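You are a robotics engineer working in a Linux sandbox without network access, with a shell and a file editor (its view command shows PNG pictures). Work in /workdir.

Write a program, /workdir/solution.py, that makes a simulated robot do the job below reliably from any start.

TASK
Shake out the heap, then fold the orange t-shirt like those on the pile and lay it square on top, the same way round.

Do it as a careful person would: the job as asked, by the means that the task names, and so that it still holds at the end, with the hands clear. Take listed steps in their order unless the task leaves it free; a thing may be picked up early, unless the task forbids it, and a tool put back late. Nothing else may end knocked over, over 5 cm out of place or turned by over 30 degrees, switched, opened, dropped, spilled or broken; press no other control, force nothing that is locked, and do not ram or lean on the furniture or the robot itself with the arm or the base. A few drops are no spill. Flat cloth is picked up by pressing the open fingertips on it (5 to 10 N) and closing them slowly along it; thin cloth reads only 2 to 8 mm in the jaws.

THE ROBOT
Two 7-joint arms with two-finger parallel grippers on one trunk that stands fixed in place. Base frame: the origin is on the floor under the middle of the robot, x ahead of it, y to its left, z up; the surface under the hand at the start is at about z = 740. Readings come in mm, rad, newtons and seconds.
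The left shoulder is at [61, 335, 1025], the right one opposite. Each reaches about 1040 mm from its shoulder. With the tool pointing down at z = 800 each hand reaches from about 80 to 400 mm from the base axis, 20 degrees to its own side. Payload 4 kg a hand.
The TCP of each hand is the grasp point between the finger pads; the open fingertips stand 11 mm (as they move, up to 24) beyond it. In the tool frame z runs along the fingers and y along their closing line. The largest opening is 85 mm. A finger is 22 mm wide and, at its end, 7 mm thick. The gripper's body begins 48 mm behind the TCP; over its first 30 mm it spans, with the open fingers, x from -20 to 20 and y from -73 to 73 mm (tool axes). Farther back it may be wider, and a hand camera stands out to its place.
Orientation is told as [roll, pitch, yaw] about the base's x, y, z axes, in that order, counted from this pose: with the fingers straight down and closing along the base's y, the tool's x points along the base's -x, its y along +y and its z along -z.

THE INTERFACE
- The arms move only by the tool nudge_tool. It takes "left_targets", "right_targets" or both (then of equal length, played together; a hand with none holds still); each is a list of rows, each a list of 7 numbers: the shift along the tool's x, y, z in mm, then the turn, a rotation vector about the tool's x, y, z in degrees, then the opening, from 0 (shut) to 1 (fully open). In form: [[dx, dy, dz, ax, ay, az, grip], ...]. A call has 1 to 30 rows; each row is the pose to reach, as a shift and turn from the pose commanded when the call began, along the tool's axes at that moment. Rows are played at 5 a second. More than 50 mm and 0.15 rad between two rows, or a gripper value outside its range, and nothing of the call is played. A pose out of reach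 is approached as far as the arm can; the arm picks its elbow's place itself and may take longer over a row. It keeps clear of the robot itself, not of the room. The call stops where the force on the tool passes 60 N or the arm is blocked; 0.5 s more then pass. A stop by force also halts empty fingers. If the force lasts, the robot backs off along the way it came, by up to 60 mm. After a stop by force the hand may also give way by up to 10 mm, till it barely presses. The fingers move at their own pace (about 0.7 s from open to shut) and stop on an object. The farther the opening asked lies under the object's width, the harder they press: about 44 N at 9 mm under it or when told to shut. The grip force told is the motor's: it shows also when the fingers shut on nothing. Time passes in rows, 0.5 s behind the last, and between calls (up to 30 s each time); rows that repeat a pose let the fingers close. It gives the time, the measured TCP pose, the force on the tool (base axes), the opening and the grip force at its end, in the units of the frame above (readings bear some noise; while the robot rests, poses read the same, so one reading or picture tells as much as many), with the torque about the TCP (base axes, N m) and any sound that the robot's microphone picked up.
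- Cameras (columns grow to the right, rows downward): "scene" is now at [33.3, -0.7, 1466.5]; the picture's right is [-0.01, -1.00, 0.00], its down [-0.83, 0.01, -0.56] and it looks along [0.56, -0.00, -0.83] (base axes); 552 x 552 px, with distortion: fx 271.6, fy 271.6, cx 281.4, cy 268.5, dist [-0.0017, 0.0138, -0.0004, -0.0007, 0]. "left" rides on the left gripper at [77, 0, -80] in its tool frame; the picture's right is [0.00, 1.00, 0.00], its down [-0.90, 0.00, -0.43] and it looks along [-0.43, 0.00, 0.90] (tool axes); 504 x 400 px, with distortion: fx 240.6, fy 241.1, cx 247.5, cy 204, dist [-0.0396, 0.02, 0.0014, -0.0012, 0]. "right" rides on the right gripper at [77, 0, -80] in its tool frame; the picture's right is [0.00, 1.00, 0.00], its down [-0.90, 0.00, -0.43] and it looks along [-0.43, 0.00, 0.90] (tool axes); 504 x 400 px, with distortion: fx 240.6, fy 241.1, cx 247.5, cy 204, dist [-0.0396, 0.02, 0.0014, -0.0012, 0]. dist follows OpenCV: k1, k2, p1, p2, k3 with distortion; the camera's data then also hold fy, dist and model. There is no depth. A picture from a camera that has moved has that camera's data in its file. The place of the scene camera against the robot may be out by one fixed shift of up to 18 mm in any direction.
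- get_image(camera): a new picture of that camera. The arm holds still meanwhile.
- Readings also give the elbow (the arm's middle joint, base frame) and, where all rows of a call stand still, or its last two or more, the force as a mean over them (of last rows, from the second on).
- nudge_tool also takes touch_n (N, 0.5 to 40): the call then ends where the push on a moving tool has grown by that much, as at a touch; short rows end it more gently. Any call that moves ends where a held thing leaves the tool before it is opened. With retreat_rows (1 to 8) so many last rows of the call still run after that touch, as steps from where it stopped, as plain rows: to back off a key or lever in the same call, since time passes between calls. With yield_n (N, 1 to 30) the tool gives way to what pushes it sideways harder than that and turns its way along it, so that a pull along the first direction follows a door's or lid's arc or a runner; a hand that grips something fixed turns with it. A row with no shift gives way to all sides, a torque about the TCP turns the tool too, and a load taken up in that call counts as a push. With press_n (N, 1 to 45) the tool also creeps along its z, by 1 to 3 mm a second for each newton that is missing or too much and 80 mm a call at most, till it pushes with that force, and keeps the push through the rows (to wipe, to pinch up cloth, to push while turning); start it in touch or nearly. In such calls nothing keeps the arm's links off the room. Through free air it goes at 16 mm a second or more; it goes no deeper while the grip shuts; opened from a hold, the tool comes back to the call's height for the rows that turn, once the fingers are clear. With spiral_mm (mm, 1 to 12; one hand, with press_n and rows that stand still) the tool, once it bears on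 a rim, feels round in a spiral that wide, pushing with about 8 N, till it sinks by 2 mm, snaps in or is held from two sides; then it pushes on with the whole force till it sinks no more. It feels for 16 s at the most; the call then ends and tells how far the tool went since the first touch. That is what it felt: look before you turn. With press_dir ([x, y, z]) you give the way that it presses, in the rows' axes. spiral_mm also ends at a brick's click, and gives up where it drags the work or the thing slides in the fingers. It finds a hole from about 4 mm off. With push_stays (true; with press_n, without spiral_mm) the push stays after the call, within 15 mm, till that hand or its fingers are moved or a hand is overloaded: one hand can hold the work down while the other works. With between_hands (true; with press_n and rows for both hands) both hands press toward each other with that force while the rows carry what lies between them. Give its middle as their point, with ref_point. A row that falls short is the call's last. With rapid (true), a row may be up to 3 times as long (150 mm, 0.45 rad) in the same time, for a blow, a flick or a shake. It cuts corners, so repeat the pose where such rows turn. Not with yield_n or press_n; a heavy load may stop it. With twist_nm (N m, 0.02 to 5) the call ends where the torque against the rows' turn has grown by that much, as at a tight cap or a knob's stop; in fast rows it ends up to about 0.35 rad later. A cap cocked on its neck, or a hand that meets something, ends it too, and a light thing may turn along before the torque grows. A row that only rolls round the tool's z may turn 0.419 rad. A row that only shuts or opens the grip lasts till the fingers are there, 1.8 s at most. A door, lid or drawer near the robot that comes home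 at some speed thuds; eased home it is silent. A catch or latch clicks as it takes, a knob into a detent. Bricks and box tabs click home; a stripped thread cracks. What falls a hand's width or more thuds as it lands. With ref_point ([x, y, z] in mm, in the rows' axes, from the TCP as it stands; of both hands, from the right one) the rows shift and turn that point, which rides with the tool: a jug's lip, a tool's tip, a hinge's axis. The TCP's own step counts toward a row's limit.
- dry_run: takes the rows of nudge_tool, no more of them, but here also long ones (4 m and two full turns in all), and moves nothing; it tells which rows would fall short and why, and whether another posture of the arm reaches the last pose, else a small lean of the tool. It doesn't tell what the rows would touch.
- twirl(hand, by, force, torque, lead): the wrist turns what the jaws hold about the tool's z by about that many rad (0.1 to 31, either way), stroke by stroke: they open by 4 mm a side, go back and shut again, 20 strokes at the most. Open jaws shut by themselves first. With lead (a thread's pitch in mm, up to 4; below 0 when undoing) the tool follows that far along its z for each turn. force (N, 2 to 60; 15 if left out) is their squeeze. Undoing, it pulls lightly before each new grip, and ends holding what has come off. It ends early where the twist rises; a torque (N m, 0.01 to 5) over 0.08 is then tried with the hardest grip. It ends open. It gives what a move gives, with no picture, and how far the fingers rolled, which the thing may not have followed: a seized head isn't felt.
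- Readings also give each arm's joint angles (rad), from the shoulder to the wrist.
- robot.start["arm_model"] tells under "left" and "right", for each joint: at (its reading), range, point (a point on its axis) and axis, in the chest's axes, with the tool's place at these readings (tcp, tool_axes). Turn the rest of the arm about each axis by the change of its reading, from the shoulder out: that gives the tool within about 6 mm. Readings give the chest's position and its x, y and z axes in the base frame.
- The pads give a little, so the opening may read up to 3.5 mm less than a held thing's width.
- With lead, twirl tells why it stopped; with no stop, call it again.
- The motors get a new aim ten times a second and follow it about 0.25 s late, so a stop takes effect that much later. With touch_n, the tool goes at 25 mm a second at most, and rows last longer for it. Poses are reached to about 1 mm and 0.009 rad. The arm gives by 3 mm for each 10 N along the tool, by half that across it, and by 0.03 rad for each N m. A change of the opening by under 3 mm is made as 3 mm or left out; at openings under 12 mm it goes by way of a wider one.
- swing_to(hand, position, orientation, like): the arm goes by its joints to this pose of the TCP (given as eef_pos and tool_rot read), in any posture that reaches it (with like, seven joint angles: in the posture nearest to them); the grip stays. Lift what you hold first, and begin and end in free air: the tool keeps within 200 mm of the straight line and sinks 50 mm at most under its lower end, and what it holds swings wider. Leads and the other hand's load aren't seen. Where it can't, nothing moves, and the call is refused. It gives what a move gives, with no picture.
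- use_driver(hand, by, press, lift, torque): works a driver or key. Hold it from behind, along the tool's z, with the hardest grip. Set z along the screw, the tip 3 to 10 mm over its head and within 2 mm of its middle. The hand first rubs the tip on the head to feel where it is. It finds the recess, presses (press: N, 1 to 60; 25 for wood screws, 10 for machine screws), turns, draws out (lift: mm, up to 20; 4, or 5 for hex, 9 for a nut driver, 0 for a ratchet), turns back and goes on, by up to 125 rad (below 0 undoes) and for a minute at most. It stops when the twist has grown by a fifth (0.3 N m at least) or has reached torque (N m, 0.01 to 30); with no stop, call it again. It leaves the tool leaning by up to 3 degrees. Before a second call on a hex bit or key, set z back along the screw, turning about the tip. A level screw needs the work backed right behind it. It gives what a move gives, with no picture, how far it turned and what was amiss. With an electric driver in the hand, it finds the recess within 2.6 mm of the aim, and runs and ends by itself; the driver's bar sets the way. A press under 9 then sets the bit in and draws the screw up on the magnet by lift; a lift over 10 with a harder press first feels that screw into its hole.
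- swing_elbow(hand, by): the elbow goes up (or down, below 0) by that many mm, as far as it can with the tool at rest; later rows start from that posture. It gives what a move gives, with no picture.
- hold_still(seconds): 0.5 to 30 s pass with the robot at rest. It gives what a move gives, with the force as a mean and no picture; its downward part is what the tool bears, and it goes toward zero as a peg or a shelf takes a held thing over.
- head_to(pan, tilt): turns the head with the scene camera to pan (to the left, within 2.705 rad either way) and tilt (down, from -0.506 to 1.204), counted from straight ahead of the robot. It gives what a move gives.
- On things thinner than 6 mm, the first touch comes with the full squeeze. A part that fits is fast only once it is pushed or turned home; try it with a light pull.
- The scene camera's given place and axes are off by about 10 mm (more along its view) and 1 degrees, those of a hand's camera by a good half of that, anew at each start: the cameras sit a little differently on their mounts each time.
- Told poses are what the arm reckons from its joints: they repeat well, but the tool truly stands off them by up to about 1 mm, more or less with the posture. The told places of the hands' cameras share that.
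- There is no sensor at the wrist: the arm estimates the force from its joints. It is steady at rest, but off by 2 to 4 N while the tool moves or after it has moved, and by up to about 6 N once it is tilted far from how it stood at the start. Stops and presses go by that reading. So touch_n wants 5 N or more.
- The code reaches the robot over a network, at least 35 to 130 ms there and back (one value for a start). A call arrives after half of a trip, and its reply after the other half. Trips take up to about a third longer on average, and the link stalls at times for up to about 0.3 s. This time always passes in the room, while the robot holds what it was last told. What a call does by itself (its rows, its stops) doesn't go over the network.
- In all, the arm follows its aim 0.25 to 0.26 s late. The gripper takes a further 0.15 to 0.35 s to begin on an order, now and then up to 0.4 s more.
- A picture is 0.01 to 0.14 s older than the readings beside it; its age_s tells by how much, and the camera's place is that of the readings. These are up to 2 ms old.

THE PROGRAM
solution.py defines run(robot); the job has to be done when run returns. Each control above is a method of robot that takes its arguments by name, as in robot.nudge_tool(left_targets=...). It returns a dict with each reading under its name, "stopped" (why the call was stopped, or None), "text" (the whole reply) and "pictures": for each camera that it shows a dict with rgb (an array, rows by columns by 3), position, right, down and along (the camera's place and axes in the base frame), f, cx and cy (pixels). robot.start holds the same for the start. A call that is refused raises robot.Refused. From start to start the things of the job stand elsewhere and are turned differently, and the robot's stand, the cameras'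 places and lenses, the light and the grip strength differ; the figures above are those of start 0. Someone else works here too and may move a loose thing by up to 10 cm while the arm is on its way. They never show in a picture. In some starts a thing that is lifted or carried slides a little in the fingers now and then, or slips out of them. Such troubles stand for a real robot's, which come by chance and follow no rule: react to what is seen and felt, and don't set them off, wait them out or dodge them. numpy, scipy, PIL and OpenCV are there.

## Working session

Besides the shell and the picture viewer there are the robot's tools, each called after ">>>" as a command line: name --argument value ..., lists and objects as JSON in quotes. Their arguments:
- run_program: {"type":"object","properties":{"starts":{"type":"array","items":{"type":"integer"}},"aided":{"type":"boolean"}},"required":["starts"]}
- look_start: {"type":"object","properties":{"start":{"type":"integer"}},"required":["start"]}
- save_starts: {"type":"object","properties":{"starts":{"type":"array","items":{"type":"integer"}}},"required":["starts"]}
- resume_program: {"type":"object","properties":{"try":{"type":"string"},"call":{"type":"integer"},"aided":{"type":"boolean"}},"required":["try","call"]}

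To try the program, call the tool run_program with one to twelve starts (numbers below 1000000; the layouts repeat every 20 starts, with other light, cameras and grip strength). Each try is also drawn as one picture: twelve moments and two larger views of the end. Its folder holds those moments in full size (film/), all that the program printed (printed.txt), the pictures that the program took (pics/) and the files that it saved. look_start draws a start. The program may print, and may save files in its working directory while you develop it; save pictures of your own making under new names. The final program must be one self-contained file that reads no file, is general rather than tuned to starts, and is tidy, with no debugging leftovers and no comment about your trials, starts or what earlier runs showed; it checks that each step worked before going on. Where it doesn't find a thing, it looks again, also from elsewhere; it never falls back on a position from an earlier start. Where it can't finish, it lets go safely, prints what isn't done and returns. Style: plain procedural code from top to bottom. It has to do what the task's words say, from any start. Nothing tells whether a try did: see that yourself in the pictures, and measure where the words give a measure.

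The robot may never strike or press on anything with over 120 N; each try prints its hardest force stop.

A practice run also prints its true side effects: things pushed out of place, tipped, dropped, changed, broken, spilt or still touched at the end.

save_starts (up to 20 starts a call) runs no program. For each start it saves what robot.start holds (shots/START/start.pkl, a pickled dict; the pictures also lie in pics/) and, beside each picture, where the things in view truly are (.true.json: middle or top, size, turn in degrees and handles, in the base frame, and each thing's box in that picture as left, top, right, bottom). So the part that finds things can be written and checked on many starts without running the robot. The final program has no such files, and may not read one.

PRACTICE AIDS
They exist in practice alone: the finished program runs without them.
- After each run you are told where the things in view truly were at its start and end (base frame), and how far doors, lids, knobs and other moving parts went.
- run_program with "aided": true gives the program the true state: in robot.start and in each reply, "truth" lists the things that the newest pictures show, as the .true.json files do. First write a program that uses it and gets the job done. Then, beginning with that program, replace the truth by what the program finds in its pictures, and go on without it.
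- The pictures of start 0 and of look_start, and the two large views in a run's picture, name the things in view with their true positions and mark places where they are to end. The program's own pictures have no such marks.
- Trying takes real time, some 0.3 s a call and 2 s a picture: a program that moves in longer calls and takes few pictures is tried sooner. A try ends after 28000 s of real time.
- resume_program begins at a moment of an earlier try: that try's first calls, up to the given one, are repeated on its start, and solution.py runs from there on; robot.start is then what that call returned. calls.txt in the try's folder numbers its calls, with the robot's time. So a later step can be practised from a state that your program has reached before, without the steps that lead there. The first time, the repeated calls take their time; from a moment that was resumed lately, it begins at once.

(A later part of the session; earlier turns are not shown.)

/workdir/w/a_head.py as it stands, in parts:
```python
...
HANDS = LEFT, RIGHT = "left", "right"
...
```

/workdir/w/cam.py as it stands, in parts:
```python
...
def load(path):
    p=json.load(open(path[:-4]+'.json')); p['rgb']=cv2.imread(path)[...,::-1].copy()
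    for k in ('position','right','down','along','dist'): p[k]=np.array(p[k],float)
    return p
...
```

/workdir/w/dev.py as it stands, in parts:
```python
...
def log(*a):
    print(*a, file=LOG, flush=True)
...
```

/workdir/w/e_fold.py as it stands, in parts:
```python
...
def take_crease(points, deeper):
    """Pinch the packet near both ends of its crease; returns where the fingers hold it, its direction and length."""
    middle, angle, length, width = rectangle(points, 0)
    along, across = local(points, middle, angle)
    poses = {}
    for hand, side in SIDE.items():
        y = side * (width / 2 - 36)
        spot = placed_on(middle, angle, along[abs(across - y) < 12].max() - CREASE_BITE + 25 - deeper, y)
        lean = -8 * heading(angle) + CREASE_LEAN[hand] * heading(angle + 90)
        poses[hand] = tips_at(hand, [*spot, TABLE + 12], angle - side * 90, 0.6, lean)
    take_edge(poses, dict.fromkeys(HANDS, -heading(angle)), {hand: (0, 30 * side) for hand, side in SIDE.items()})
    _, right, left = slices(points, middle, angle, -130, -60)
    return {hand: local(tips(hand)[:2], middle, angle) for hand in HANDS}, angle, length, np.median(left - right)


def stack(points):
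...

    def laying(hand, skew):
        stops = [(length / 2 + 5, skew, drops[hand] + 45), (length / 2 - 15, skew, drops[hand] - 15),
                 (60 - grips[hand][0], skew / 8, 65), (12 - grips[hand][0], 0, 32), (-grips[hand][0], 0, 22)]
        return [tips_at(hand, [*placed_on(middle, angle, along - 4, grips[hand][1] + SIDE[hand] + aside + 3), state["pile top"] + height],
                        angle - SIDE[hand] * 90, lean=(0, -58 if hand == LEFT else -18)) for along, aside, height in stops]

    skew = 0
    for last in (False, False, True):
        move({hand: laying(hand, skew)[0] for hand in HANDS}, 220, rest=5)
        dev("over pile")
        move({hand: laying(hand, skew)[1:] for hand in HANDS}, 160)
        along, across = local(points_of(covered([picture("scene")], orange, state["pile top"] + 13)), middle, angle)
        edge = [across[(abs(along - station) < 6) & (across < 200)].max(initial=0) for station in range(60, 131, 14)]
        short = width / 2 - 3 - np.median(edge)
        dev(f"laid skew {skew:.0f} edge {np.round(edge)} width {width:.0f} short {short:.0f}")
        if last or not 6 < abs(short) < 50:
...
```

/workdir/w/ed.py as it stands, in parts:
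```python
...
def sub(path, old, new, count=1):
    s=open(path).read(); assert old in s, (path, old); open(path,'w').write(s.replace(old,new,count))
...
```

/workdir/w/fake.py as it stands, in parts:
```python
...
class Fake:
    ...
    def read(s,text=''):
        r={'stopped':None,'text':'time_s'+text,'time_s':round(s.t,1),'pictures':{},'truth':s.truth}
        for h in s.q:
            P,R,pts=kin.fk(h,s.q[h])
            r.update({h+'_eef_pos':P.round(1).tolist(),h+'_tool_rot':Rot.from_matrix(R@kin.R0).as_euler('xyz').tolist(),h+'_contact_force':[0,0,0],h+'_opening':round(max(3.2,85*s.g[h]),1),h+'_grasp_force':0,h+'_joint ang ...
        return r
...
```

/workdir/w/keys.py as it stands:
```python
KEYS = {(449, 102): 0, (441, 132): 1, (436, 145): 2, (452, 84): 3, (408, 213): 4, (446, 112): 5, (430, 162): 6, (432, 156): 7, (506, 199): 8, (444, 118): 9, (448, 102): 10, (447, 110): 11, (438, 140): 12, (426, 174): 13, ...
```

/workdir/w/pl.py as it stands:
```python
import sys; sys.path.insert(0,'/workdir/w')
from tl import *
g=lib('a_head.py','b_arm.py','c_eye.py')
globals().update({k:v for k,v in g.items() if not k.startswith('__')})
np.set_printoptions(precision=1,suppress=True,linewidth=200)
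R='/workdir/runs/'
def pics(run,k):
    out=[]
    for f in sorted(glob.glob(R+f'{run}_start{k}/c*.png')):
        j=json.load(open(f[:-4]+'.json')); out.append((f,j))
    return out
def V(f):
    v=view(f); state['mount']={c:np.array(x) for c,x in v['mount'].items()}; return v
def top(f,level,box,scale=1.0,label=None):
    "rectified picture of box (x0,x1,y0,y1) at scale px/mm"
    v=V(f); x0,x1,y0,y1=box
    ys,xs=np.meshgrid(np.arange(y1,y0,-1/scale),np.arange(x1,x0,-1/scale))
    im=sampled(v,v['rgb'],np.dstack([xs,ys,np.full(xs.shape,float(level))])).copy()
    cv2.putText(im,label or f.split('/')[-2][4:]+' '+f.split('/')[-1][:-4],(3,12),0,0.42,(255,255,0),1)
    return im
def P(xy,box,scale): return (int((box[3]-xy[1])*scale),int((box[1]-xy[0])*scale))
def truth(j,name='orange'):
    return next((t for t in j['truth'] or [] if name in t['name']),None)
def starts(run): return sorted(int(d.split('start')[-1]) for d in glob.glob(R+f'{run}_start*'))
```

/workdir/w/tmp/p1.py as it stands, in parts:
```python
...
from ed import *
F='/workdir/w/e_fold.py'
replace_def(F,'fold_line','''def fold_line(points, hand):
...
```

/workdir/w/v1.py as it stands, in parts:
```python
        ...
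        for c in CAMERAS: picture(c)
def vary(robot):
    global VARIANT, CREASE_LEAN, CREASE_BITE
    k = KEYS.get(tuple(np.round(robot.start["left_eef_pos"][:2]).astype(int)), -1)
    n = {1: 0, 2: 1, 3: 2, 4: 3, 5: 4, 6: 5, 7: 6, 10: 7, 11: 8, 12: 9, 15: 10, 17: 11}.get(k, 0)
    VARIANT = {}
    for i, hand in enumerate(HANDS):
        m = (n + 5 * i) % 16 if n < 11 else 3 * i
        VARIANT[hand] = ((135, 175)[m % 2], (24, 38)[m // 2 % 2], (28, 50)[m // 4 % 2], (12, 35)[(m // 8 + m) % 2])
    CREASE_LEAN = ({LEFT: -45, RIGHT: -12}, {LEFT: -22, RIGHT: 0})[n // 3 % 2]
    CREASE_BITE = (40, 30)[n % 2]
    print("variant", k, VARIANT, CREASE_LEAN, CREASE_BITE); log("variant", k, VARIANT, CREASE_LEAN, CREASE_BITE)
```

```bash
cd /workdir/w; cat d_open.py; cat tmp/r1.py; cat tmp/r7.py; cat ed.py; ls /workdir/runs | tail -30
```

```text
# ---------------------------------------------------------------- looking round

def wake_up(robot):
    """Bring the arms into their working posture, calibrate the cameras and find the pile."""
    state.update(robot=robot, reading=robot.start, pose={}, held=[], mount={camera: np.zeros(6) for camera in CAMERAS})
    for hand in HANDS:
        state["pose"][hand] = np.r_[measured(hand), 1]
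    views = [labelled(robot.start["pictures"][hand], hand) for hand in HANDS]
    robot.head_to(pan=0, tilt=0.78)
    swing(LEFT, pose_at(LEFT, [430, 400, 1220], 0))
    swing(RIGHT, pose_at(RIGHT, [430, -300, 1220], 0))
    for left, right, yaw in ((400, 100, 0), (-120, -420, 0), (470, -470, 90)):
        move({hand: pose_at(hand, [420, y, 1220], -SIDE[hand] * yaw, 0) for hand, y in zip(HANDS, (left, right))}, rest=1)
        views += [picture(hand) for hand in HANDS]
    views.append(picture("scene"))
    marks = calibrate(views)
    pile, _ = cloth_on_table(views[-2:], teal, TABLE + 38)
    on_pile = marks[np.linalg.norm(marks[:, :2] - pile.mean(axis=0), axis=1) < 110, 2]
    state["pile top"] = np.median(on_pile) if len(on_pile) > 2 else TABLE + 38
    state["pile"] = rectangle(pile, 0)
    state["lane"] = np.clip(pile[:, 1].max() + 300, 68, 85)


def look_at_pile():
    """Pictures of the pile from right above it."""
    middle = state["pile"][0]
    move({LEFT: [shifted(LEFT, (0, 0, 60)), pose_at(LEFT, [450, 200, 1150], 0)],
          RIGHT: [shifted(RIGHT, (0, 0, 60)), pose_at(RIGHT, [middle[0] - 85, middle[1], 1290], 0, 0, (14, 0))]}, rest=1)
    return [picture(RIGHT)]


def survey():
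    """Pictures of the table's middle, with the empty hands raised."""
    move({hand: [shifted(hand, (0, 0, 30)), shifted(hand, (0, 0, 90)),
                 pose_at(hand, [480, state["lane"] + SIDE[hand] * 150, 1280], 0, 0, (25, 0))] for hand in HANDS}, 600, rest=1)
    for hand in HANDS:
        unwind(hand)
    return [picture(camera) for camera in CAMERAS]


def level_at(point):
    """The height of what the cloth lies on at a point."""
    middle, angle, length, width = state["pile"]
    along, across = local(point, middle, angle)
    return state["pile top"] if abs(along) < length / 2 + 30 and abs(across) < width / 2 + 30 else TABLE


# ---------------------------------------------------------------- shaking out

def shake(hands, stroke):
    move({hand: [shifted(hand, np.multiply(stroke, share)) for share in (1, 1, 0, 0, 1, 1, 0)] for hand in hands}, 720, rest=4)


def take_heap(views):
    """Pinch the lying shirt where it sticks out farthest."""
    points, _ = cloth_on_table(views, agreement=0.9)
    free = points[(abs(points[:, 1] - state["lane"]) < 240) & (abs(points[:, 0] - 540) < 270)]
    if len(free) < 500:
        free = points
    outward = free - points.mean(axis=0)
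    direction = unit(outward[np.argmax(np.linalg.norm(outward, axis=1))])
    spot = extremity(free, direction) - 8 * direction
    hand = LEFT if spot[1] > 0 else RIGHT
    yaw = np.clip(azimuth(hand, spot), -45, 45)
    move({OTHER[hand]: pose_at(OTHER[hand], [430, -SIDE[hand] * 380, 1150], 0)})
    pinch({hand: pinch_pose(hand, [*spot, level_at(spot) + 16], yaw, 0.6)}, {hand: -direction})


def take_end(hand, direction):
    """Pinch the end of the shirt that trails on the table below the hand's camera."""
    points, _ = cloth_on_table([picture(hand)], level=TABLE + 8)
    spot = extremity(points, direction)
    pinch({hand: pinch_pose(hand, [*spot, level_at(spot) + 12], 0, 0.5)}, {hand: points.mean(axis=0) - spot})


def take_lowest(holder):
    """Shake the shirt from one hand, trail its lowest end over the table and pinch that with the other."""
    hand, side = OTHER[holder], -SIDE[holder]
    x, y, top = 480, state["lane"] + side * 90, 1540
    park = pose_at(hand, [430, y + side * 300, 1150], 0, 0.5)
    move({holder: [shifted(holder, (0, 0, 80)), tips_at(holder, [x, y - side * 100, max(1250, tips(holder)[2])], 0),
                   tips_at(holder, [x, y, top], 0)],
          hand: [shifted(hand, (0, 0, 80)), park, park]}, 600)
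    shake([holder], (0, 0, -110))
    unwind(hand)
    length = cloth_in_air(x, top)[0][:, 1].max()
    laid = np.clip(length - 150, 80, 260)
    move({holder: [tips_at(holder, [x, y, TABLE + length + 30]),
                   tips_at(holder, [x, y - side * (laid + 90), max(TABLE + length - laid, TABLE + 100)])],
          hand: [park, pose_at(hand, [x - 60, y + side * 40, 1200], 0, 0, (8, 0))]}, 380, rest=1)
    take_end(hand, [0, side])


def hold_up():
    """Stretch and shake the shirt between both hands; returns its outline and whether its print shows."""
    x, top, apart = 660, 1410, 0.98 * span()
    move(joined({hand: [shifted(hand, (0, 0, 40))] for hand in HANDS}, abreast([[x, 0, top]], apart)))
    play(abreast([[x, 0, top]], min(apart + 330, 790)), 100, touch_n=7)
    if len(state["held"]) < 2:
        raise Trouble("the shirt slipped out of the fingers")
    move(abreast([[x, 0, top]], span() - 8))
    shake(HANDS, (-100, 0, 0))
    return cloth_in_air(x, top)


def take_apex(hand, depth, y):
    """Trail the hanging flap over the table; one hand lets go and pinches the flap's tip."""
    laid = min(260, depth - 140)
    move(abreast([[680, 0, TABLE + depth + 30], [610 - laid, 0, TABLE + depth - laid]], span() - 30), 340)
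    let_go([hand], 0.6)
    move({hand: [shifted(hand, (0, 0, 100)), pose_at(hand, [570, y, 1200], 0, 0, (10, 0))]}, rest=1)
    take_end(hand, [1, 0])


def lay_towards(depth, y):
    """Lay the hanging shirt down with its lower edge at the far side of the table."""
    apart = span() - 10
    middle = min(state["lane"] - 30 - y, 380 - apart / 2)
    move(abreast([[720, middle, TABLE + depth + 40]], apart), 300, rest=2)
    move(joined(abreast([[400, middle, TABLE + depth - 270]], apart), abreast([[310, middle, TABLE + 80]], min(apart, 520))), 300)
    let_go(HANDS)


def take_hem(hem):
    """Pinch both corners of the hem. If it lies along x, the left hand takes the far one."""
    angle, corners = hem
    inward = unit(corners[0] - corners[1])
    spots = [corner - 20 * heading(angle) - side * 20 * inward for side, corner in zip((1, -1), corners)]
    yaw = wrap(bearing(inward) - 90 + 20, 180) - 20
    spots.sort(key=lambda spot: -spot @ heading(yaw + 90))
    pinch({hand: pinch_pose(hand, [*spot, level_at(spot) + 10], yaw, 0.5) for hand, spot in zip(HANDS, spots)},
          {hand: -SIDE[hand] * heading(yaw + 90) for hand in HANDS})


def lay_sideways(depth, offset):
    """Turn the hanging shirt a quarter round and lay it down with its lower edge towards the pile."""
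    apart, y = min(span() - 10, 660), state["lane"] - 190
    x = np.clip(550 + offset, 560, 590)
    move(joined(abreast([[620, y + 60, TABLE + depth + 70]], apart, 45), abreast([[x, y, TABLE + depth + 50]], apart, 90)), 400, rest=2)
    move(joined(abreast([[x, y + 260, TABLE + depth - 220]], min(apart, 600), 90), abreast([[x - 20, y + 330, TABLE + 90]], 460, 90)), 300)
    let_go(HANDS)


def lay_away():
    """Lay the shirt, held by its hem, on its front with the collar towards the robot."""
    apart, y, length = span(), state["lane"], SHIRT_LENGTH - 15
    move(abreast([[LAY[0], y, TABLE + length + LAY[1]]], apart), 350, rest=4)
    move(abreast([[LAY[2], y, TABLE + length - 55], [LAY[3] - 90, y, TABLE + 120], [LAY[3], y, TABLE + 12]], apart), 240)
    unpinch(inwards(), 0.45)
    move({hand: [shifted(hand, (0, 0, 40)), shifted(hand, (-40, -SIDE[hand] * 50, 110))] for hand in HANDS}, 240)


def regrip():
    """Judge from the way the shirt hangs between both hands what to take next."""
    if span() < 250:
        return let_go(state["held"][:1], 0.6)
    outline, printed = hold_up()
    apex = y, depth = outline[outline[:, 1].argmax()]
    bottom = outline[outline[:, 1] > depth - 90, 0]
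    body = outline[abs(outline[:, 1] - min(330, depth)) < 60, 0]
    hollow = {hand: max(np.linalg.norm(outline - point, axis=1).min()
                        for point in np.linspace([SIDE[hand] * span() / 2, 0], apex, 9)[2:-2]) for hand in HANDS}
    upright = abs(np.ptp(body) - SHIRT_WIDTH - 10) < 65
    by_hem = upright and span() < 540 and depth > 550 and np.ptp(bottom) > 330
    by_sleeves = upright and span() >= 540 and depth > 460 and np.ptp(bottom) > 400
    pointed = depth > 410 and np.ptp(bottom) < 360
    if by_hem and not printed:
        lay_away()
    elif by_sleeves:
        (lay_towards if printed else lay_sideways)(depth, (bottom.min() + bottom.max()) / 2)
    elif pointed and np.ptp(body) > 560:
        take_apex(RIGHT if y > 0 else LEFT, depth, y)
    elif pointed and span() > 640 and max(hollow.values()) > 45:
        take_apex(max(HANDS, key=hollow.get), depth, y)
    else:
        let_go(state["held"][:1], 0.6)


def open_out():
    """Regrip the shirt until it lies flat on its front; returns its points."""
    hem_tries = 0
    for _ in range(40):
        try:
            if len(state["held"]) == 2:
                regrip()
            elif state["held"]:
                take_lowest(state["held"][0])
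            else:
                views = survey()
                points, printed = cloth_on_table(views)
                hem = find_hem(points)
                if hem and not printed and lies_flat(points, hem):
                    return cloth_on_table(views, level=TABLE + 8, agreement=0.9)[0]
                hem_tries = hem_tries + 1 if hem and not printed and hem_tries < 4 else 0
                take_hem(hem) if hem_tries else take_heap(views)
        except Trouble as trouble:
            print("While shaking out:", trouble)
            free = [hand for hand in HANDS if hand not in state["held"]]
            if free:
                let_go(free)
    raise Trouble("the shirt would not open out")
import sys; sys.path.insert(0,'/workdir/w')
from pl import *
run=sys.argv[1]; ks=[int(a) for a in sys.argv[2:]] or starts(run)
ims=[]
for k in ks:
    A=pics(run,k)
    F=[f for f,j in A if j['who'][-2:]==['faults','look_at_pile']]
    if not F: continue
    t=[truth(jj,'teal') for _,jj in A if truth(jj,'teal')][-1]; c=np.array(t['centre'][:2]); a=t['yaw']+90
    v=V(F[-1]); sc=1.0
    u,w=np.meshgrid(np.arange(200,-200,-1/sc),np.arange(225,-225,-1/sc))
    xy=c+w[...,None]*heading(a)+u[...,None]*heading(a+90)
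    im=sampled(v,v['rgb'],np.dstack([xy,np.full(u.shape,797.)])).copy()
    Q=lambda al,ac:(int((200-ac)*sc),int((225-al)*sc))
    cv2.rectangle(im,Q(186,143),Q(-186,-143),(255,255,0),1); cv2.line(im,Q(225,0),Q(195,0),(255,255,0),1)
    o=[truth(jj) for _,jj in A if truth(jj)][-1]
    for p in o['corners']: cv2.circle(im,Q(*local(np.array(p[:2]),c,a)),3,(0,255,0),-1)
    for p in o['own_corners']+[o['neck']]: cv2.circle(im,Q(*local(np.array(p[:2]),c,a)),3,(0,0,255),-1)
    cv2.putText(im,f"{k} top {o['top_z']:.0f}",(3,14),0,0.5,(255,255,0),1)
    print(k,'corners',np.round([local(np.array(p[:2]),c,a) for p in o['corners']]).astype(int).tolist(),'neck',local(np.array(o['neck'][:2]),c,a),'top',o['top_z'])
    ims.append(im)
save('/workdir/w/tmp/o.png',sheet(ims,4))
import sys,re; sys.path.insert(0,'/workdir/w')
from pl import *
run=sys.argv[1]; ks=[int(a) for a in sys.argv[2:]] or starts(run)
for k in ks:
    A=pics(run,k)
    S=[(f,j) for f,j in A if j['who'][-1:]==['survey']]
    t=[truth(jj,'teal') for _,jj in A if truth(jj,'teal')][-1]; c=np.array(t['centre'][:2]); pa=t['yaw']+90
    st=cloth_on_table([V(f) for f,j in S[-6:-3]],level=748,agreement=0.9)[0]; m0,a0,l0,w0=rectangle(st,0)
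    def row(o,m,a): return str([int(local(np.array(p[:2]),m,a)[1]) for p in o['own_corners'][:2]+[o['neck']]]).replace(' ','')
    out=f"{k:2d} strip {row(truth(S[-4][1]),m0,a0)} packet {row(truth(S[-1][1]),m0,a0)}"
    for f,j in A:
        if j['who'][-1:]==['stack']:
            T=np.array([j['tips'][h] for h in HANDS]); a=bearing(T[0]-T[1])-90
            if T[0,1]>0: out+=' hang '+row(truth(j),T.mean(0)[:2],a0)
            elif T[0,2]>900: out+=' over '+row(truth(j),T.mean(0)[:2],pa)
            else: out+=' LAID '+row(truth(j),c,pa)
    print(out)
import re
def sub(path, old, new, count=1):
    s=open(path).read(); assert old in s, (path, old); open(path,'w').write(s.replace(old,new,count))
def replace_def(path, name, new):
    s=open(path).read()
    m=re.search(r'^def '+name+r'\(.*?(?=^def |^# ----|\Z)', s, re.S|re.M); assert m, name
    tail='\n\n' if m.end()<len(s) else ''
    open(path,'w').write(s[:m.start()]+(new.strip('\n')+'\n'+tail if new else '')+s[m.end():])
009_start3
009_start4
009_start5
009_start6
009_start7
009_start8
010_start0
010_start12
010_start13
010_start14
010_start15
010_start16
010_start17
010_start18
010_start19
010_start4
010_start8
010_start9
011_start1
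011_start10
011_start11
011_start12
011_start15
011_start17
011_start2
011_start3
011_start4
011_start5
011_start6
011_start7
```

```bash
cd /workdir/w; python tmp/r1.py 011; python tmp/r7.py 011; nproc; cat pl.py
```

```text
1 corners [[-171, -140], [144, -167], [171, 132], [-167, 124]] neck [188.3 -10.9] top 815.0
2 corners [[-170, -149], [154, -167], [163, 128], [-163, 139]] neck [175.7  -3.6] top 816.0
3 corners [[-179, 133], [-165, -142], [132, -173], [162, 128]] neck [176.1 -14.8] top 821.0
4 corners [[-174, 135], [-162, -145], [161, -157], [160, 139]] neck [175.9  -6.2] top 816.0
5 corners [[-162, -142], [139, -182], [171, 131], [-159, 123]] neck [185.6 -27.2] top 818.0
6 corners [[-162, 128], [-171, -150], [131, -192], [160, 128]] neck [174.4 -30.9] top 821.0
7 corners [[-163, -138], [156, -170], [163, 128], [-150, 141]] neck [182.5 -14. ] top 819.0
10 corners [[-184, -137], [135, -174], [170, 121], [-166, 137]] neck [173.6 -25. ] top 815.0
11 corners [[-165, 130], [-168, -138], [140, -157], [164, 126]] neck [176.4  -5.5] top 814.0
12 corners [[-165, 140], [-183, -129], [134, -179], [164, 117]] neck [171.4 -29. ] top 821.0
15 corners [[-177, 136], [-169, -146], [142, -171], [151, 131]] neck [167.8 -21.2] top 821.0
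17 corners [[-162, 131], [-174, -141], [141, -157], [145, 140]] neck [162.   -5.3] top 813.0
 1 strip [83,-55,2] packet [63,-65,0] hang [95,-73,2] over [84,-120,10] LAID [79,-147,-15] over [81,-134,4] LAID [85,-152,-10]
 2 strip [52,-53,10] packet [86,-47,6] hang [113,-132,15] over [85,-166,13] LAID [92,-180,-3]
 3 strip [58,-49,-6] packet [46,-34,0] hang [98,-93,-1] over [61,-140,-10] LAID [67,-147,-14]
 4 strip [62,-40,-3] packet [63,-30,-1] hang [113,-70,-1] over [72,-146,-26] LAID [87,-155,-11] over [83,-163,-12] LAID [86,-153,-3] over [77,-155,-12] LAID [87,-151,-6]
 5 strip [87,-65,-7] packet [82,-55,-7] hang [98,-89,-15] over [78,-144,-24] LAID [72,-151,-37] over [73,-167,-24] LAID [80,-150,-30] over [69,-174,-31] LAID [90,-156,-27]
 6 strip [55,-72,0] packet [47,-64,-1] hang [90,-96,-1] over [67,-171,-27] LAID [77,-193,-21] over [89,-180,-28] LAID [109,-176,-20] over [100,-181,-31] LAID [103,-188,-30]
 7 strip [89,-68,-12] packet [86,-24,-12] hang [131,-62,0] over [100,-121,-1] LAID [113,-132,-14]
10 strip [28,-24,0] packet [49,-20,-1] hang [96,-74,0] over [64,-122,-21] LAID [69,-126,-25]
11 strip [45,-31,0] packet [69,-38,4] hang [73,-60,5] over [47,-97,6] LAID [37,-112,-8] over [53,-105,4] LAID [58,-104,-4]
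12 strip [46,-36,1] packet [53,-24,4] hang [107,-90,-7] over [80,-151,-29] LAID [82,-186,-24]
15 strip [43,-49,-12] packet [58,-50,-12] hang [88,-64,1] over [70,-125,-13] LAID [76,-150,-20]
17 strip [49,-41,2] packet [22,-28,2] hang [61,-87,7] over [41,-162,3] LAID [28,-161,-13] over [37,-171,-3] LAID [44,-165,-9] over [37,-175,-6] LAID [51,-159,-6]
2
import sys; sys.path.insert(0,'/workdir/w')
from tl import *
g=lib('a_head.py','b_arm.py','c_eye.py')
globals().update({k:v for k,v in g.items() if not k.startswith('__')})
np.set_printoptions(precision=1,suppress=True,linewidth=200)
R='/workdir/runs/'
def pics(run,k):
    out=[]
    for f in sorted(glob.glob(R+f'{run}_start{k}/c*.png')):
        j=json.load(open(f[:-4]+'.json')); out.append((f,j))
    return out
def V(f):
    v=view(f); state['mount']={c:np.array(x) for c,x in v['mount'].items()}; return v
def top(f,level,box,scale=1.0,label=None):
    "rectified picture of box (x0,x1,y0,y1) at scale px/mm"
    v=V(f); x0,x1,y0,y1=box
    ys,xs=np.meshgrid(np.arange(y1,y0,-1/scale),np.arange(x1,x0,-1/scale))
    im=sampled(v,v['rgb'],np.dstack([xs,ys,np.full(xs.shape,float(level))])).copy()
    cv2.putText(im,label or f.split('/')[-2][4:]+' '+f.split('/')[-1][:-4],(3,12),0,0.42,(255,255,0),1)
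    return im
def P(xy,box,scale): return (int((box[3]-xy[1])*scale),int((box[1]-xy[0])*scale))
def truth(j,name='orange'):
    return next((t for t in j['truth'] or [] if name in t['name']),None)
def starts(run): return sorted(int(d.split('start')[-1]) for d in glob.glob(R+f'{run}_start*'))
```

View /workdir/w/tmp/o.png

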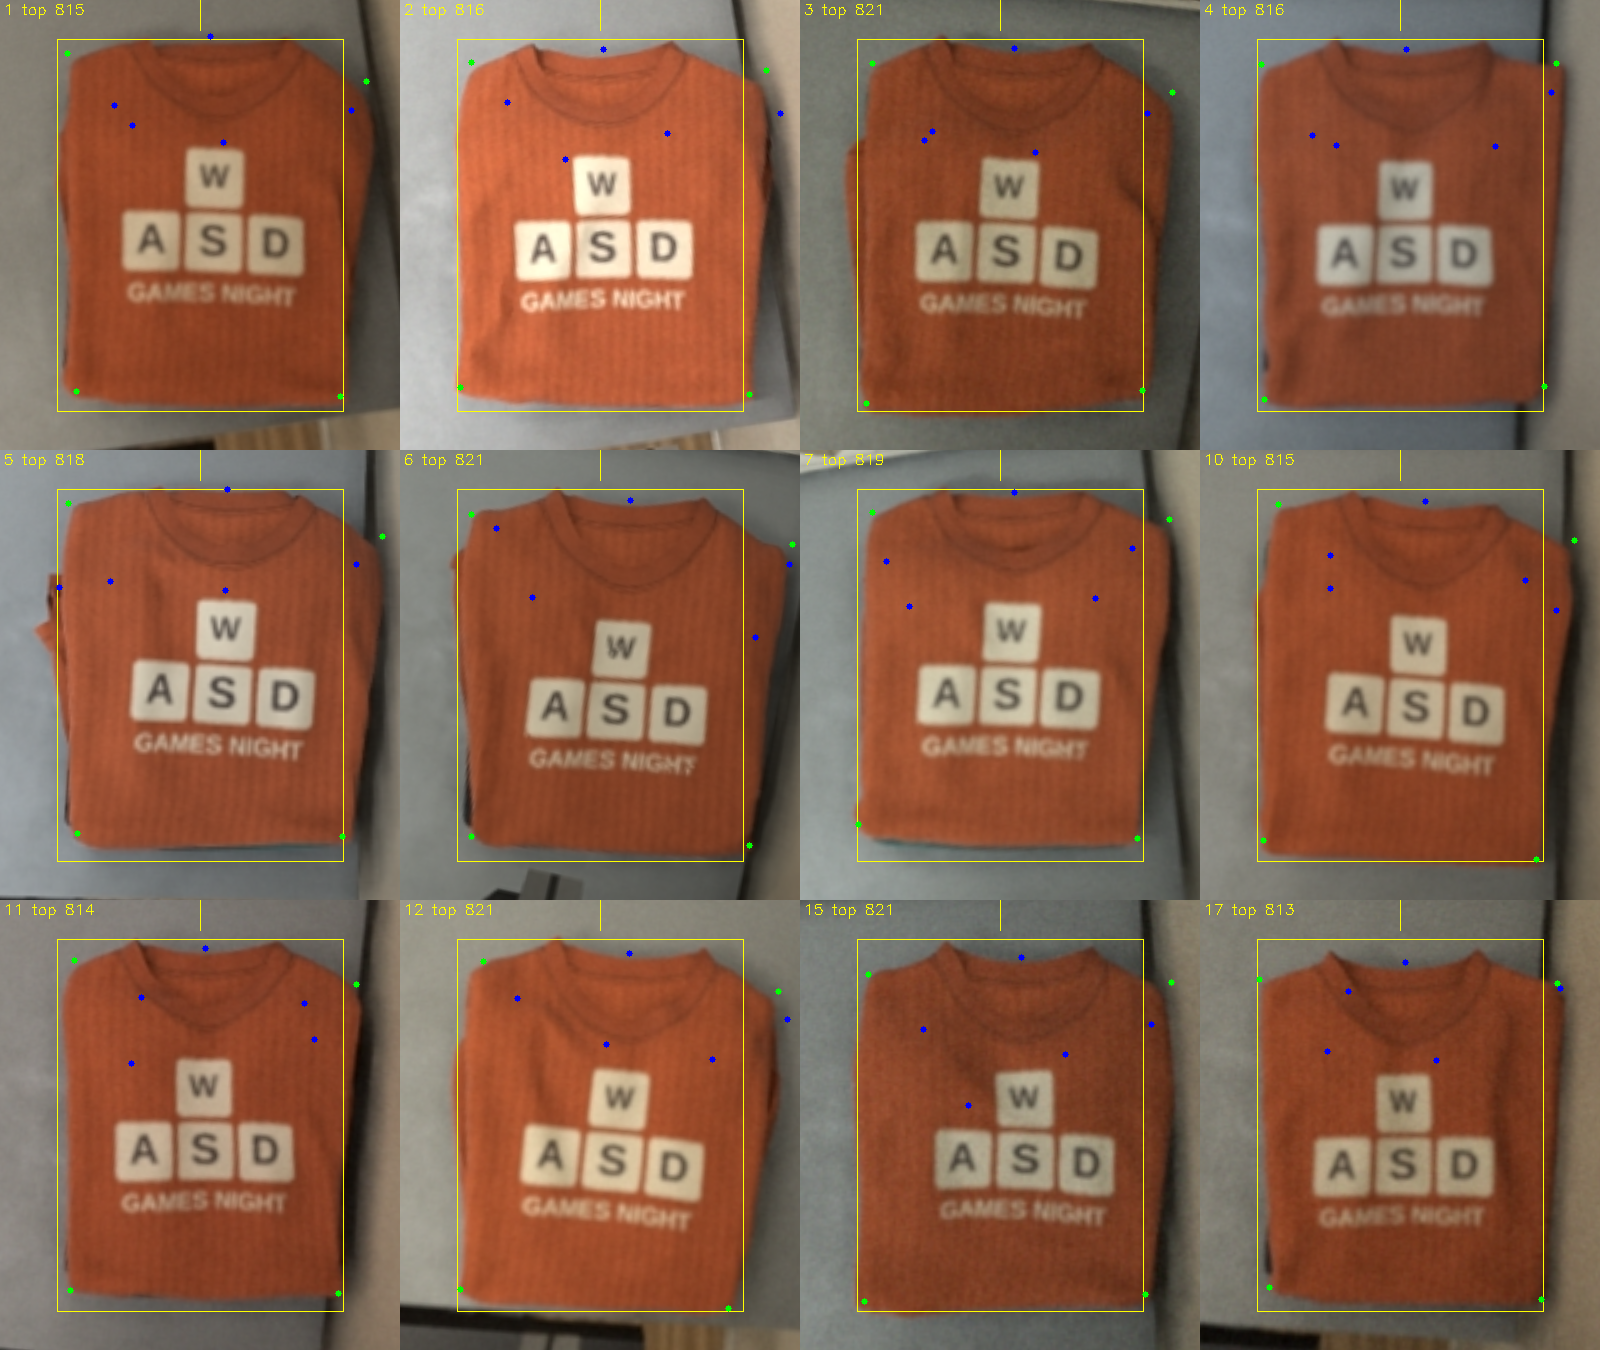

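```bash
cd /workdir/runs; for k in 1 3 6 10 12 17; do echo "== $k"; grep -A60 "take_crease" 011_start$k/log.txt | grep -E "^#|DEV|take_crease =|!!" | grep -v shot | sed -e 's/ J\[.*//' | sed -n 1,14p | cut -c1-200; done
```

```text
== 1
#129 [228.6|2438] take_crease<stack |l [550, 200, 948, -8, -45, -90] F[2, -2, -1] o51.5 g0 |r [552, -84, 948, -8, -12, 91] F[0, 0, 1] o51.3 g0 rows 10
#130 [230.8|2455] pinch<take_crease |l [550, 170, 778, -7, -45, -90] F[2, -1, -2] o51.5 g0 |r [550, -52, 776, -8, -12, 91] F[0, 2, 0] o51.3 g0 rows 4
#131 [233.8|2532] pinch<take_crease |l [524, 162, 769, -7, -46, -89] F[3, -2, 7] o7.1 g29 |r [526, -57, 773, -8, -12, 90] F[4, 1, 6] o7.6 g32 rows 10
  < take_crease = ({left: [135.5  95.6], right: [ 134.5 -112.5]}, 0.7, 367.7, 291.0)
#132 [236.9|2604] stack |l [462, 163, 1174, -7, -45, -89] F[2, -1, -2] o6.9 g27 |r [463, -57, 1178, 4, -4, 90] F[0, 1, 1] o7.1 g30 rows 12
  DEV strip hangs
#134 [241.3|2690] stack |l [596, -392, 1162, 8, -69, -98] F[3, -3, -3] o6.4 g27 |r [568, -620, 1167, 0, -18, 81] F[0, 3, -1] o7.1 g30 rows 19
  DEV over pile
#136 [245.3|2793] stack |l [279, -350, 821, 0, -58, -98] F[3, -2, 0] o6.9 g27 |r [250, -573, 825, 0, -18, 82] F[1, 2, 1] o7.1 g30 rows 17
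  DEV laid skew 0 edge [133. 135. 136. 131. 125. 126.] width 291 short 10
#138 [248.9|2883] stack |l [577, -389, 1101, 3, -63, -98] F[4, -3, -2] o6.4 g26 |r [548, -617, 1106, 0, -18, 81] F[2, 3, 0] o7.1 g30 rows 13
#139 [250.9|2910] stack |l [599, -379, 1161, 7, -68, -98] F[4, -4, -2] o6.4 g27 |r [571, -608, 1166, 0, -18, 82] F[0, 3, 0] o7.1 g30 rows 7
  DEV over pile
#141 [254.9|2987] stack |l [280, -350, 821, 0, -58, -98] F[4, -2, 0] o6.4 g27 |r [250, -573, 824, 0, -18, 81] F[1, 1, 0] o7.1 g30 rows 17
== 3
#130 [229.4|2437] take_crease<stack |l [564, 203, 947, -14, -44, -98] F[0, -1, -1] o50.8 g0 |r [517, -80, 947, -9, -11, 82] F[0, -1, 0] o51.3 g0 rows 11
#131 [230.9|2449] pinch<take_crease |l [564, 172, 778, -14, -44, -98] F[1, 0, -1] o50.8 g0 |r [518, -50, 778, -10, -11, 82] F[0, 0, 0] o51.3 g0 rows 4
#132 [233.5|2512] pinch<take_crease |l [537, 167, 769, -14, -44, -98] F[4, -1, 8] o7.7 g40 |r [492, -53, 770, -9, -11, 82] F[3, 0, 9] o6.8 g32 rows 10
  < take_crease = ({left: [137.   96.8], right: [ 122.5 -116.3]}, -7.8, 365.9, 292.4)
#133 [236.5|2581] stack |l [475, 179, 1182, -14, -44, -98] F[0, -2, -4] o7.7 g39 |r [430, -46, 1168, 1, -3, 82] F[1, 1, -1] o6.4 g30 rows 12
  DEV strip hangs
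#135 [240.7|2668] stack |l [654, -307, 1168, 8, -67, -81] F[3, -3, -3] o7.3 g38 |r [684, -538, 1159, 10, -21, 99] F[-1, 2, 0] o6.4 g30 rows 18
  DEV over pile
#137 [244.9|2768] stack |l [336, -363, 827, 0, -58, -81] F[3, -2, -4] o7.3 g38 |r [384, -587, 831, 0, -18, 99] F[3, 1, 0] o6.4 g30 rows 17
  DEV laid skew 0 edge [161. 158. 154. 132. 127. 128.] width 292 short 0
#139 [246.2|2793] let_go<stack |l [335, -362, 827, 0, -58, -81] F[2, -2, -4] o25.3 g0 |r [384, -587, 831, 0, -18, 99] F[2, 1, 0] o25.3 g0 rows 1
#140 [249.1|2819] stack |l [404, -363, 937, 0, -58, -81] F[2, -2, -3] o25.3 g0 |r [454, -588, 940, 0, -18, 99] F[0, 0, 0] o25.3 g0 rows 8
#141 [252.8|2823] look_at_pile<faults |l [450, 202, 1148, 0, 0, 0] F[0, 0, 0] o25.3 g0 |r [403, -454, 1291, 14, 0, 0] F[0, 0, 0] o0.0 g35 rows 12
  DEV overhang [10.4  7.2 17.1 31.6] fill 0.87 printed True
== 6
#127 [240.7|2320] take_crease<stack |l [569, 188, 949, -7, -23, -87] F[0, 1, -2] o51.2 g0 |r [579, -84, 948, -8, 0, 93] F[0, -1, -2] o51.2 g0 rows 9
#128 [242.9|2342] pinch<take_crease |l [568, 158, 779, -6, -23, -86] F[-1, 1, 1] o51.2 g0 |r [578, -53, 775, -8, 0, 93] F[0, -1, 0] o51.2 g0 rows 4
#129 [246.0|2401] pinch<take_crease |l [543, 152, 773, -7, -23, -87] F[4, -1, 6] o7.6 g12 |r [556, -56, 774, -7, 0, 93] F[4, 0, 10] o7.3 g40 rows 10
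  < take_crease = ({left: [141.6 101.6], right: [ 141.9 -108.1]}, 3.4, 357.7, 290.7)
#130 [249.0|2465] stack |l [481, 152, 1176, -7, -23, -86] F[0, 1, -2] o6.7 g9 |r [491, -61, 1174, 0, 5, 93] F[0, 0, -1] o6.7 g40 rows 12
  DEV strip hangs
#132 [253.4|2543] stack |l [636, -330, 1159, 7, -66, -78] F[1, 0, -3] o6.7 g8 |r [677, -555, 1165, 9, -21, 102] F[-2, 1, -2] o6.7 g40 rows 18
  DEV over pile
#134 [257.6|2641] stack |l [321, -402, 819, 0, -58, -78] F[3, 1, 2] o6.7 g10 |r [363, -624, 822, 0, -18, 102] F[2, 1, 2] o7.3 g41 rows 17
  DEV laid skew 0 edge [136. 136. 136. 138. 137. 136.] width 291 short 6
#136 [261.1|2729] stack |l [614, -335, 1098, 2, -60, -78] F[0, 0, -2] o6.4 g7 |r [661, -562, 1104, 1, -18, 102] F[-1, 1, -1] o6.7 g40 rows 12
#137 [263.3|2762] stack |l [634, -324, 1159, 6, -65, -78] F[0, -1, -1] o6.4 g7 |r [675, -550, 1165, 10, -21, 102] F[0, 1, -1] o6.7 g40 rows 8
  DEV over pile
#139 [267.5|2848] stack |l [321, -402, 818, 1, -58, -78] F[4, 1, 2] o6.4 g8 |r [363, -624, 822, 0, -18, 102] F[2, 1, 2] o6.7 g40 rows 17
== 10
#128 [230.9|2499] take_crease<stack |l [554, 211, 947, -7, -45, -89] F[-1, 2, 1] o51.2 g0 |r [563, -71, 947, -8, -12, 91] F[0, 1, -1] o50.8 g0 rows 10
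#129 [233.1|2521] pinch<take_crease |l [555, 183, 778, -7, -45, -89] F[-1, 2, 2] o51.2 g0 |r [562, -42, 777, -8, -12, 91] F[1, 1, 0] o50.8 g0 rows 4
#130 [236.2|2589] pinch<take_crease |l [529, 178, 774, -7, -46, -89] F[2, 2, 4] o7.6 g17 |r [538, -47, 773, -7, -12, 91] F[2, 0, 10] o8.0 g38 rows 10
  < take_crease = ({left: [138.5 101.3], right: [ 144.7 -113.4]}, 0.9, 362.7, 288.1)
#131 [239.1|2662] stack |l [467, 179, 1183, -7, -45, -89] F[0, 2, 1] o7.6 g15 |r [474, -50, 1184, 6, -3, 91] F[0, -1, -1] o7.1 g38 rows 12
  DEV strip hangs
#133 [243.6|2763] stack |l [653, -378, 1161, 13, -74, -89] F[-1, 2, 0] o7.1 g16 |r [656, -616, 1175, 9, -22, 91] F[-1, 2, -1] o7.1 g38 rows 19
  DEV over pile
#135 [248.1|2867] stack |l [332, -392, 822, 0, -58, -89] F[2, 3, 1] o7.1 g15 |r [330, -624, 826, 0, -18, 91] F[1, 1, 0] o7.6 g38 rows 17
  DEV laid skew 0 edge [148. 144. 142. 138. 131. 127.] width 288 short 1
#137 [249.6|2898] let_go<stack |l [331, -392, 821, 0, -58, -89] F[0, 3, 1] o25.2 g0 |r [330, -623, 824, 0, -18, 91] F[-1, 0, 0] o25.6 g0 rows 1
#138 [252.6|2923] stack |l [401, -392, 930, 0, -58, -89] F[0, 3, 1] o25.2 g0 |r [400, -624, 935, 0, -18, 91] F[-2, 1, -1] o25.6 g0 rows 8
#139 [256.3|2927] look_at_pile<faults |l [448, 202, 1148, 0, 0, 0] F[0, -2, 1] o25.2 g0 |r [389, -508, 1289, 15, 0, 0] F[0, 1, -1] o0.0 g31 rows 13
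  DEV overhang [12.  10.4  8.6 38.5] fill 0.88 printed True
== 12
#129 [227.9|2547] take_crease<stack |l [569, 188, 949, -9, -22, -92] F[0, 1, 0] o51.2 g0 |r [567, -81, 949, -8, 0, 87] F[0, -1, 1] o51.2 g0 rows 9
#130 [230.1|2568] pinch<take_crease |l [570, 160, 779, -9, -22, -92] F[-1, 0, 0] o51.2 g0 |r [563, -48, 775, -8, 0, 87] F[-2, 0, 3] o51.2 g0 rows 4
#131 [233.6|2645] pinch<take_crease |l [546, 158, 773, -8, -21, -92] F[3, 1, 8] o6.8 g21 |r [538, -48, 773, -7, 1, 87] F[1, 1, 7] o8.1 g23 rows 10
  < take_crease = ({left: [146.4 102.6], right: [ 146.4 -104.3]}, -2.1, 361.1, 289.3)
#132 [237.3|2732] stack |l [481, 158, 1183, -8, -21, -92] F[1, 2, 0] o6.8 g21 |r [474, -46, 1182, 0, 6, 88] F[-1, 1, 0] o6.8 g19 rows 12
  DEV strip hangs
#134 [241.1|2796] stack |l [568, -270, 1167, 0, -58, -86] F[1, -3, -4] o6.5 g20 |r [576, -496, 1173, 1, -18, 93] F[0, 3, 2] o6.8 g19 rows 16
  DEV over pile
#136 [248.6|2937] stack |l [238, -290, 818, 0, -58, -86] F[4, 0, 0] o6.5 g21 |r [251, -514, 821, -1, -17, 93] F[0, 1, 3] o6.5 g19 rows 20
  DEV laid skew 0 edge [155. 154. 154. 135. 135. 137.] width 289 short -4
#138 [250.3|2965] let_go<stack |l [238, -289, 818, 1, -58, -87] F[0, 0, -2] o25.2 g0 |r [251, -514, 820, -1, -17, 93] F[0, 1, 2] o25.5 g0 rows 1
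#139 [253.5|2996] stack |l [305, -290, 926, 0, -58, -86] F[0, 1, -2] o25.2 g0 |r [322, -518, 929, -1, -16, 93] F[-1, 1, 2] o25.5 g0 rows 9
#140 [258.1|3001] look_at_pile<faults |l [450, 200, 1153, 0, 0, 0] F[0, 0, -2] o25.2 g0 |r [315, -412, 1293, 13, 1, -1] F[0, 0, -1] o0.0 g22 rows 13
  DEV overhang [11.4 10.3 13.9 41.8] fill 0.87 printed True
== 17
#127 [240.4|2667] take_crease<stack |l [567, 211, 949, -7, -22, -89] F[0, 0, 0] o51.5 g0 |r [574, -55, 947, -8, 0, 91] F[-1, 0, 2] o51.1 g0 rows 9
#128 [242.7|2691] pinch<take_crease |l [566, 181, 779, -7, -22, -89] F[-1, -1, 1] o51.5 g0 |r [574, -24, 776, -8, 0, 91] F[0, -1, 0] o51.1 g0 rows 4
#129 [246.1|2767] pinch<take_crease |l [542, 178, 775, -7, -22, -89] F[0, 0, 10] o7.0 g32 |r [548, -26, 772, -8, 0, 91] F[-1, -1, 10] o8.2 g31 rows 10
  < take_crease = ({left: [136.6 100.2], right: [ 138.2 -105.1]}, 1.3, 355.7, 291.1)
#130 [249.2|2832] stack |l [478, 178, 1168, -7, -22, -89] F[-1, 0, 0] o6.2 g31 |r [490, -29, 1168, -1, 6, 91] F[-1, 1, 0] o7.0 g28 rows 12
  DEV strip hangs
#132 [253.9|2904] stack |l [581, -412, 1148, 7, -69, -86] F[2, -2, -1] o6.2 g32 |r [597, -636, 1155, 0, -18, 94] F[-1, 4, 2] o7.0 g28 rows 20
  DEV over pile
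#134 [258.1|2980] stack |l [271, -435, 820, 1, -58, -86] F[3, -2, 4] o6.2 g31 |r [277, -657, 822, 0, -18, 94] F[3, 2, 6] o7.0 g28 rows 17
  DEV laid skew 0 edge [133. 132. 132. 132. 132. 132.] width 291 short 10
#136 [261.3|3039] stack |l [556, -412, 1085, 3, -62, -86] F[0, -4, -2] o5.9 g32 |r [578, -638, 1093, 0, -18, 94] F[0, 3, 1] o7.0 g27 rows 12
#137 [263.4|3058] stack |l [582, -398, 1150, 6, -67, -86] F[0, -4, -1] o5.9 g32 |r [598, -626, 1158, 0, -18, 94] F[0, 4, 2] o7.0 g28 rows 7
  DEV over pile
#139 [267.5|3116] stack |l [270, -435, 819, 1, -59, -86] F[2, -2, 3] o6.2 g31 |r [275, -658, 822, 0, -18, 94] F[2, 3, 5] o7.0 g29 rows 17
```

```bash
cd /workdir/w; mkdir -p old/011; cp *.py old/011/; python - <<'E'
from ed import *
sub('e_fold.py','lean=(0, -58 if hand == LEFT else -18))','lean=(0, LAY_LEAN[hand]))')
sub('e_fold.py','y = side * (width / 2 - 36)','y = side * (width / 2 - CREASE_IN)')
sub('e_fold.py','aside + 3)','aside)')
sub('e_fold.py','for last in (False, False, True):','for last in (True,):')
s=open('v1.py').read()
s=s[:s.index('def vary')]
s=s.replace("1.7, 22","1.5, 3")
s+='''def vary(robot):
    global VARIANT, CREASE_LEAN, CREASE_BITE, LAY_LEAN, CREASE_IN
    k = KEYS[min(KEYS, key=lambda p: np.linalg.norm(np.subtract(p, robot.start["left_eef_pos"][:2])))]
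    n = {0: 0, 8: 1, 9: 2, 13: 3, 14: 4, 16: 5, 18: 6, 19: 7, 3: 8, 6: 9, 10: 10, 17: 11}.get(k, 0)
    VARIANT = {hand: (170, (24, 38)[(n + i) % 2], (28, 50)[(n // 2 + i) % 2], 35) for i, hand in enumerate(HANDS)}
    CREASE_LEAN, LAY_LEAN = (({LEFT: -58, RIGHT: -18}, {LEFT: -58, RIGHT: -8}), ({LEFT: -48, RIGHT: -18}, {LEFT: -58, RIGHT: 0}))[n % 2]
    CREASE_BITE = 35
    CREASE_IN = (36, 52)[n // 2 % 2]
    print("variant", k, robot.start["left_eef_pos"], VARIANT, CREASE_LEAN, LAY_LEAN, CREASE_IN); log("variant", k, VARIANT, CREASE_LEAN, LAY_LEAN, CREASE_IN)
'''
open('v1.py','w').write(s)
E
./mk a_head.py b_arm.py c_eye.py d_open.py e_fold.py keys.py v1.py dev.py; python tmp/f7.py 011 10 | tail -5; grep -A30 "take_crease<" tmp/log.txt | grep -v shot | sed -e 's/ J\[.*//' | cut -c1-170 | head -30
python - <<'E'
import sys; sys.path.insert(0,'/workdir/w')
from pl import *
for k in range(20):
    import glob
    for run in ('011','010','009'):
        try: A=pics(run,k); t=[truth(jj,'teal') for _,jj in A if truth(jj,'teal')][-1]
        except Exception: continue
        print(k,t['centre'],round(t['yaw']+90)); break
E
```

```text
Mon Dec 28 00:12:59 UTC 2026
variant 0 [448.8, 102.2, 1121.5] {'left': (170, 24, 28, 35), 'right': (170, 38, 50, 35)} {'left': -58, 'right': -18} {'left': -58, 'right': -8} 36
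overhang [11.6  8.1  7.9 36.8] fill 0.89 printed True
['it does not match the edges of the pile']
#56 [95.2|2] take_crease<stack |l [549, 217, 945, -7, -58, -89] F[0, 0, 0] o51.0 g0 |r [557, -73, 948, -8, -18, 91] F[0, 0, 0] o51.0 g0 rows 11
  > pinch({left: [548.7 186.7 775.3  -7.1 -58.1 -89.1   0.6], right: [557.2 -43.  778.2  -7.7 -18.1  90.9   0.6]}, {left: [-1. -0.], right: [-1. -0.]})
#57 [96.7|2] pinch<take_crease |l [549, 187, 775, -7, -58, -89] F[0, 0, 0] o51.0 g0 |r [557, -43, 778, -8, -18, 91] F[0, 0, 0] o51.0 g0 rows 4
#58 [99.4|2] pinch<take_crease |l [523, 186, 775, -7, -58, -89] F[0, 0, 0] o3.2 g0 |r [532, -43, 778, -8, -18, 91] F[0, 0, 0] o3.2 g0 rows 10
  < take_crease = ({left: [133.1 103.9], right: [ 138.1 -108.9]}, 0.9, 362.7, 288.1)
#59 [102.5|2] stack |l [463, 185, 1184, -7, -58, -89] F[0, 0, 0] o3.2 g0 |r [472, -44, 1192, 8, -7, 91] F[0, 0, 0] o3.2 g0 rows 12
  DEV strip hangs
#60 [107.0|3] stack |l [650, -380, 1156, 13, -74, -89] F[0, 0, 0] o3.2 g0 |r [653, -617, 1170, 12, -14, 91] F[0, 0, 0] o3.2 g0 rows 19
      !! ['wall -544'] J [0.61, 1.06, -0.18, 0.52, -1.02, 0.73, 1.43] [-0.31, 0.73, 0.31, 0.44, -0.11, 1.69, 2.07]
  DEV over pile
#61 [111.1|3] stack |l [336, -390, 823, 0, -58, -89] F[0, 0, 0] o3.2 g0 |r [334, -621, 826, 0, -8, 91] F[0, 0, 0] o3.2 g0 rows 17
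      !! ['wall -578'] J [0.43, 1.56, -1.4, 1.5, -0.93, -0.51, 2.34] [-0.53, 0.5, 0.29, 2.08, -0.08, 0.48, 2.42]
  DEV laid skew 0 edge [0. 0. 0. 0. 0. 0.] width 288 short 141
#62 [112.0|3] let_go<stack |l [336, -390, 823, 0, -58, -89] F[0, 0, 0] o25.5 g0 |r [334, -621, 826, 0, -8, 91] F[0, 0, 0] o25.5 g0 rows 1
      !! ['wall -578'] J [0.43, 1.56, -1.4, 1.5, -0.93, -0.51, 2.34] [-0.53, 0.5, 0.29, 2.08, -0.08, 0.48, 2.42]
#63 [114.3|3] stack |l [406, -390, 933, 0, -58, -89] F[0, 0, 0] o25.5 g0 |r [404, -621, 936, 0, -8, 91] F[0, 0, 0] o25.5 g0 rows 8
      !! ['wall -578'] J [0.39, 1.37, -1.44, 1.32, -1.58, -0.5, 2.88] [-0.4, 0.4, 0.32, 1.77, -0.02, 0.91, 2.28]
#64 [117.6|3] look_at_pile<faults |l [450, 200, 1150, 0, 0, 0] F[0, 0, 0] o25.5 g0 |r [390, -508, 1290, 15, 0, 0] F[0, 0, 0] o3.2 g0 rows 13
      !! ['wall -578'] J [-0.44, 0.63, -1.59, 1.23, -2.48, -1.86, 2.2] [-0.2, 0.06, 0.47, 1.04, -0.19, 1.84, 0.6]
  < cloth_on_table = (<25869 pts [ 294. -678.]..[ 660. -364.]>, True)
  DEV overhang [11.6  8.1  7.9 36.8] fill 0.89 printed True
#66 [120.5|3] faults |l [475, -128, 930, 0, -60, -82] F[0, 0, 0] o3.2 g0 |r [415, -508, 1150, 12, 0, 0] F[0, 0, 0] o3.2 g0 rows 11
  < faults = (it does not match the edges of the pile)
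0 [468.0, -407.0, 769.0] 9
1 [409.0, -481.0, 769.0] -8
2 [423.0, -502.0, 769.0] -9
3 [493.0, -452.0, 769.0] 10
4 [485.0, -545.0, 769.0] 3
5 [429.0, -512.0, 769.0] 1
6 [483.0, -487.0, 769.0] 12
7 [497.0, -506.0, 769.0] -6
8 [506.0, -469.0, 769.0] -4
9 [496.0, -541.0, 769.0] 1
10 [481.0, -508.0, 769.0] 1
11 [450.0, -528.0, 769.0] 6
12 [394.0, -401.0, 769.0] 4
13 [447.0, -470.0, 769.0] 10
14 [470.0, -463.0, 769.0] -12
15 [476.0, -522.0, 769.0] -2
16 [504.0, -395.0, 769.0] -11
17 [415.0, -542.0, 769.0] 4
18 [496.0, -471.0, 769.0] -16
19 [484.0, -431.0, 769.0] 19
```

```bash
cd /workdir/w; python - <<'E'
import glob,json
seen={}
for f in sorted(glob.glob('/workdir/shots/*/pics/*scene*.true.json')+glob.glob('/workdir/shots/*/*scene*.true.json'))[:20]:
    j=json.load(open(f))
    T=j if isinstance(j,list) else j.get('things',j)
    print(f.split('/')[3],[(t['name'][:12],[round(x) for x in t.get('centre',t.get('top',[0]))],round(t.get('top_z',0))) for t in T if not 'shirt' in t['name'] and t.get('centre',t.get('top',[0,0]))[1]>250])
E
```

```text
0 []
1 [('screen spray', [290, 456, 795], 0)]
10 []
11 []
12 []
13 [('screen spray', [290, 456, 795], 0), ('putty pot', [375, 483, 769], 0)]
14 []
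15 []
16 [('screen spray', [290, 456, 795], 0)]
17 []
18 []
19 []
2 []
3 []
4 [('screen spray', [290, 456, 795], 0), ('putty pot', [375, 483, 769], 0)]
5 []
6 [('screen spray', [290, 456, 795], 0), ('putty pot', [375, 483, 769], 0)]
7 [('screen spray', [290, 456, 795], 0), ('putty pot', [375, 483, 769], 0)]
8 [('putty pot', [375, 483, 769], 0), ('screen spray', [290, 456, 795], 0), ('green cloth', [705, 453, 758], 794)]
9 []
```

```bash
cd /workdir/w; sed -i 's/{LEFT: -58, RIGHT: 0}/{LEFT: -58, RIGHT: -3}/' v1.py; ./mk a_head.py b_arm.py c_eye.py d_open.py e_fold.py keys.py v1.py dev.py
```

```text
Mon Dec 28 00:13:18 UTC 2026
```

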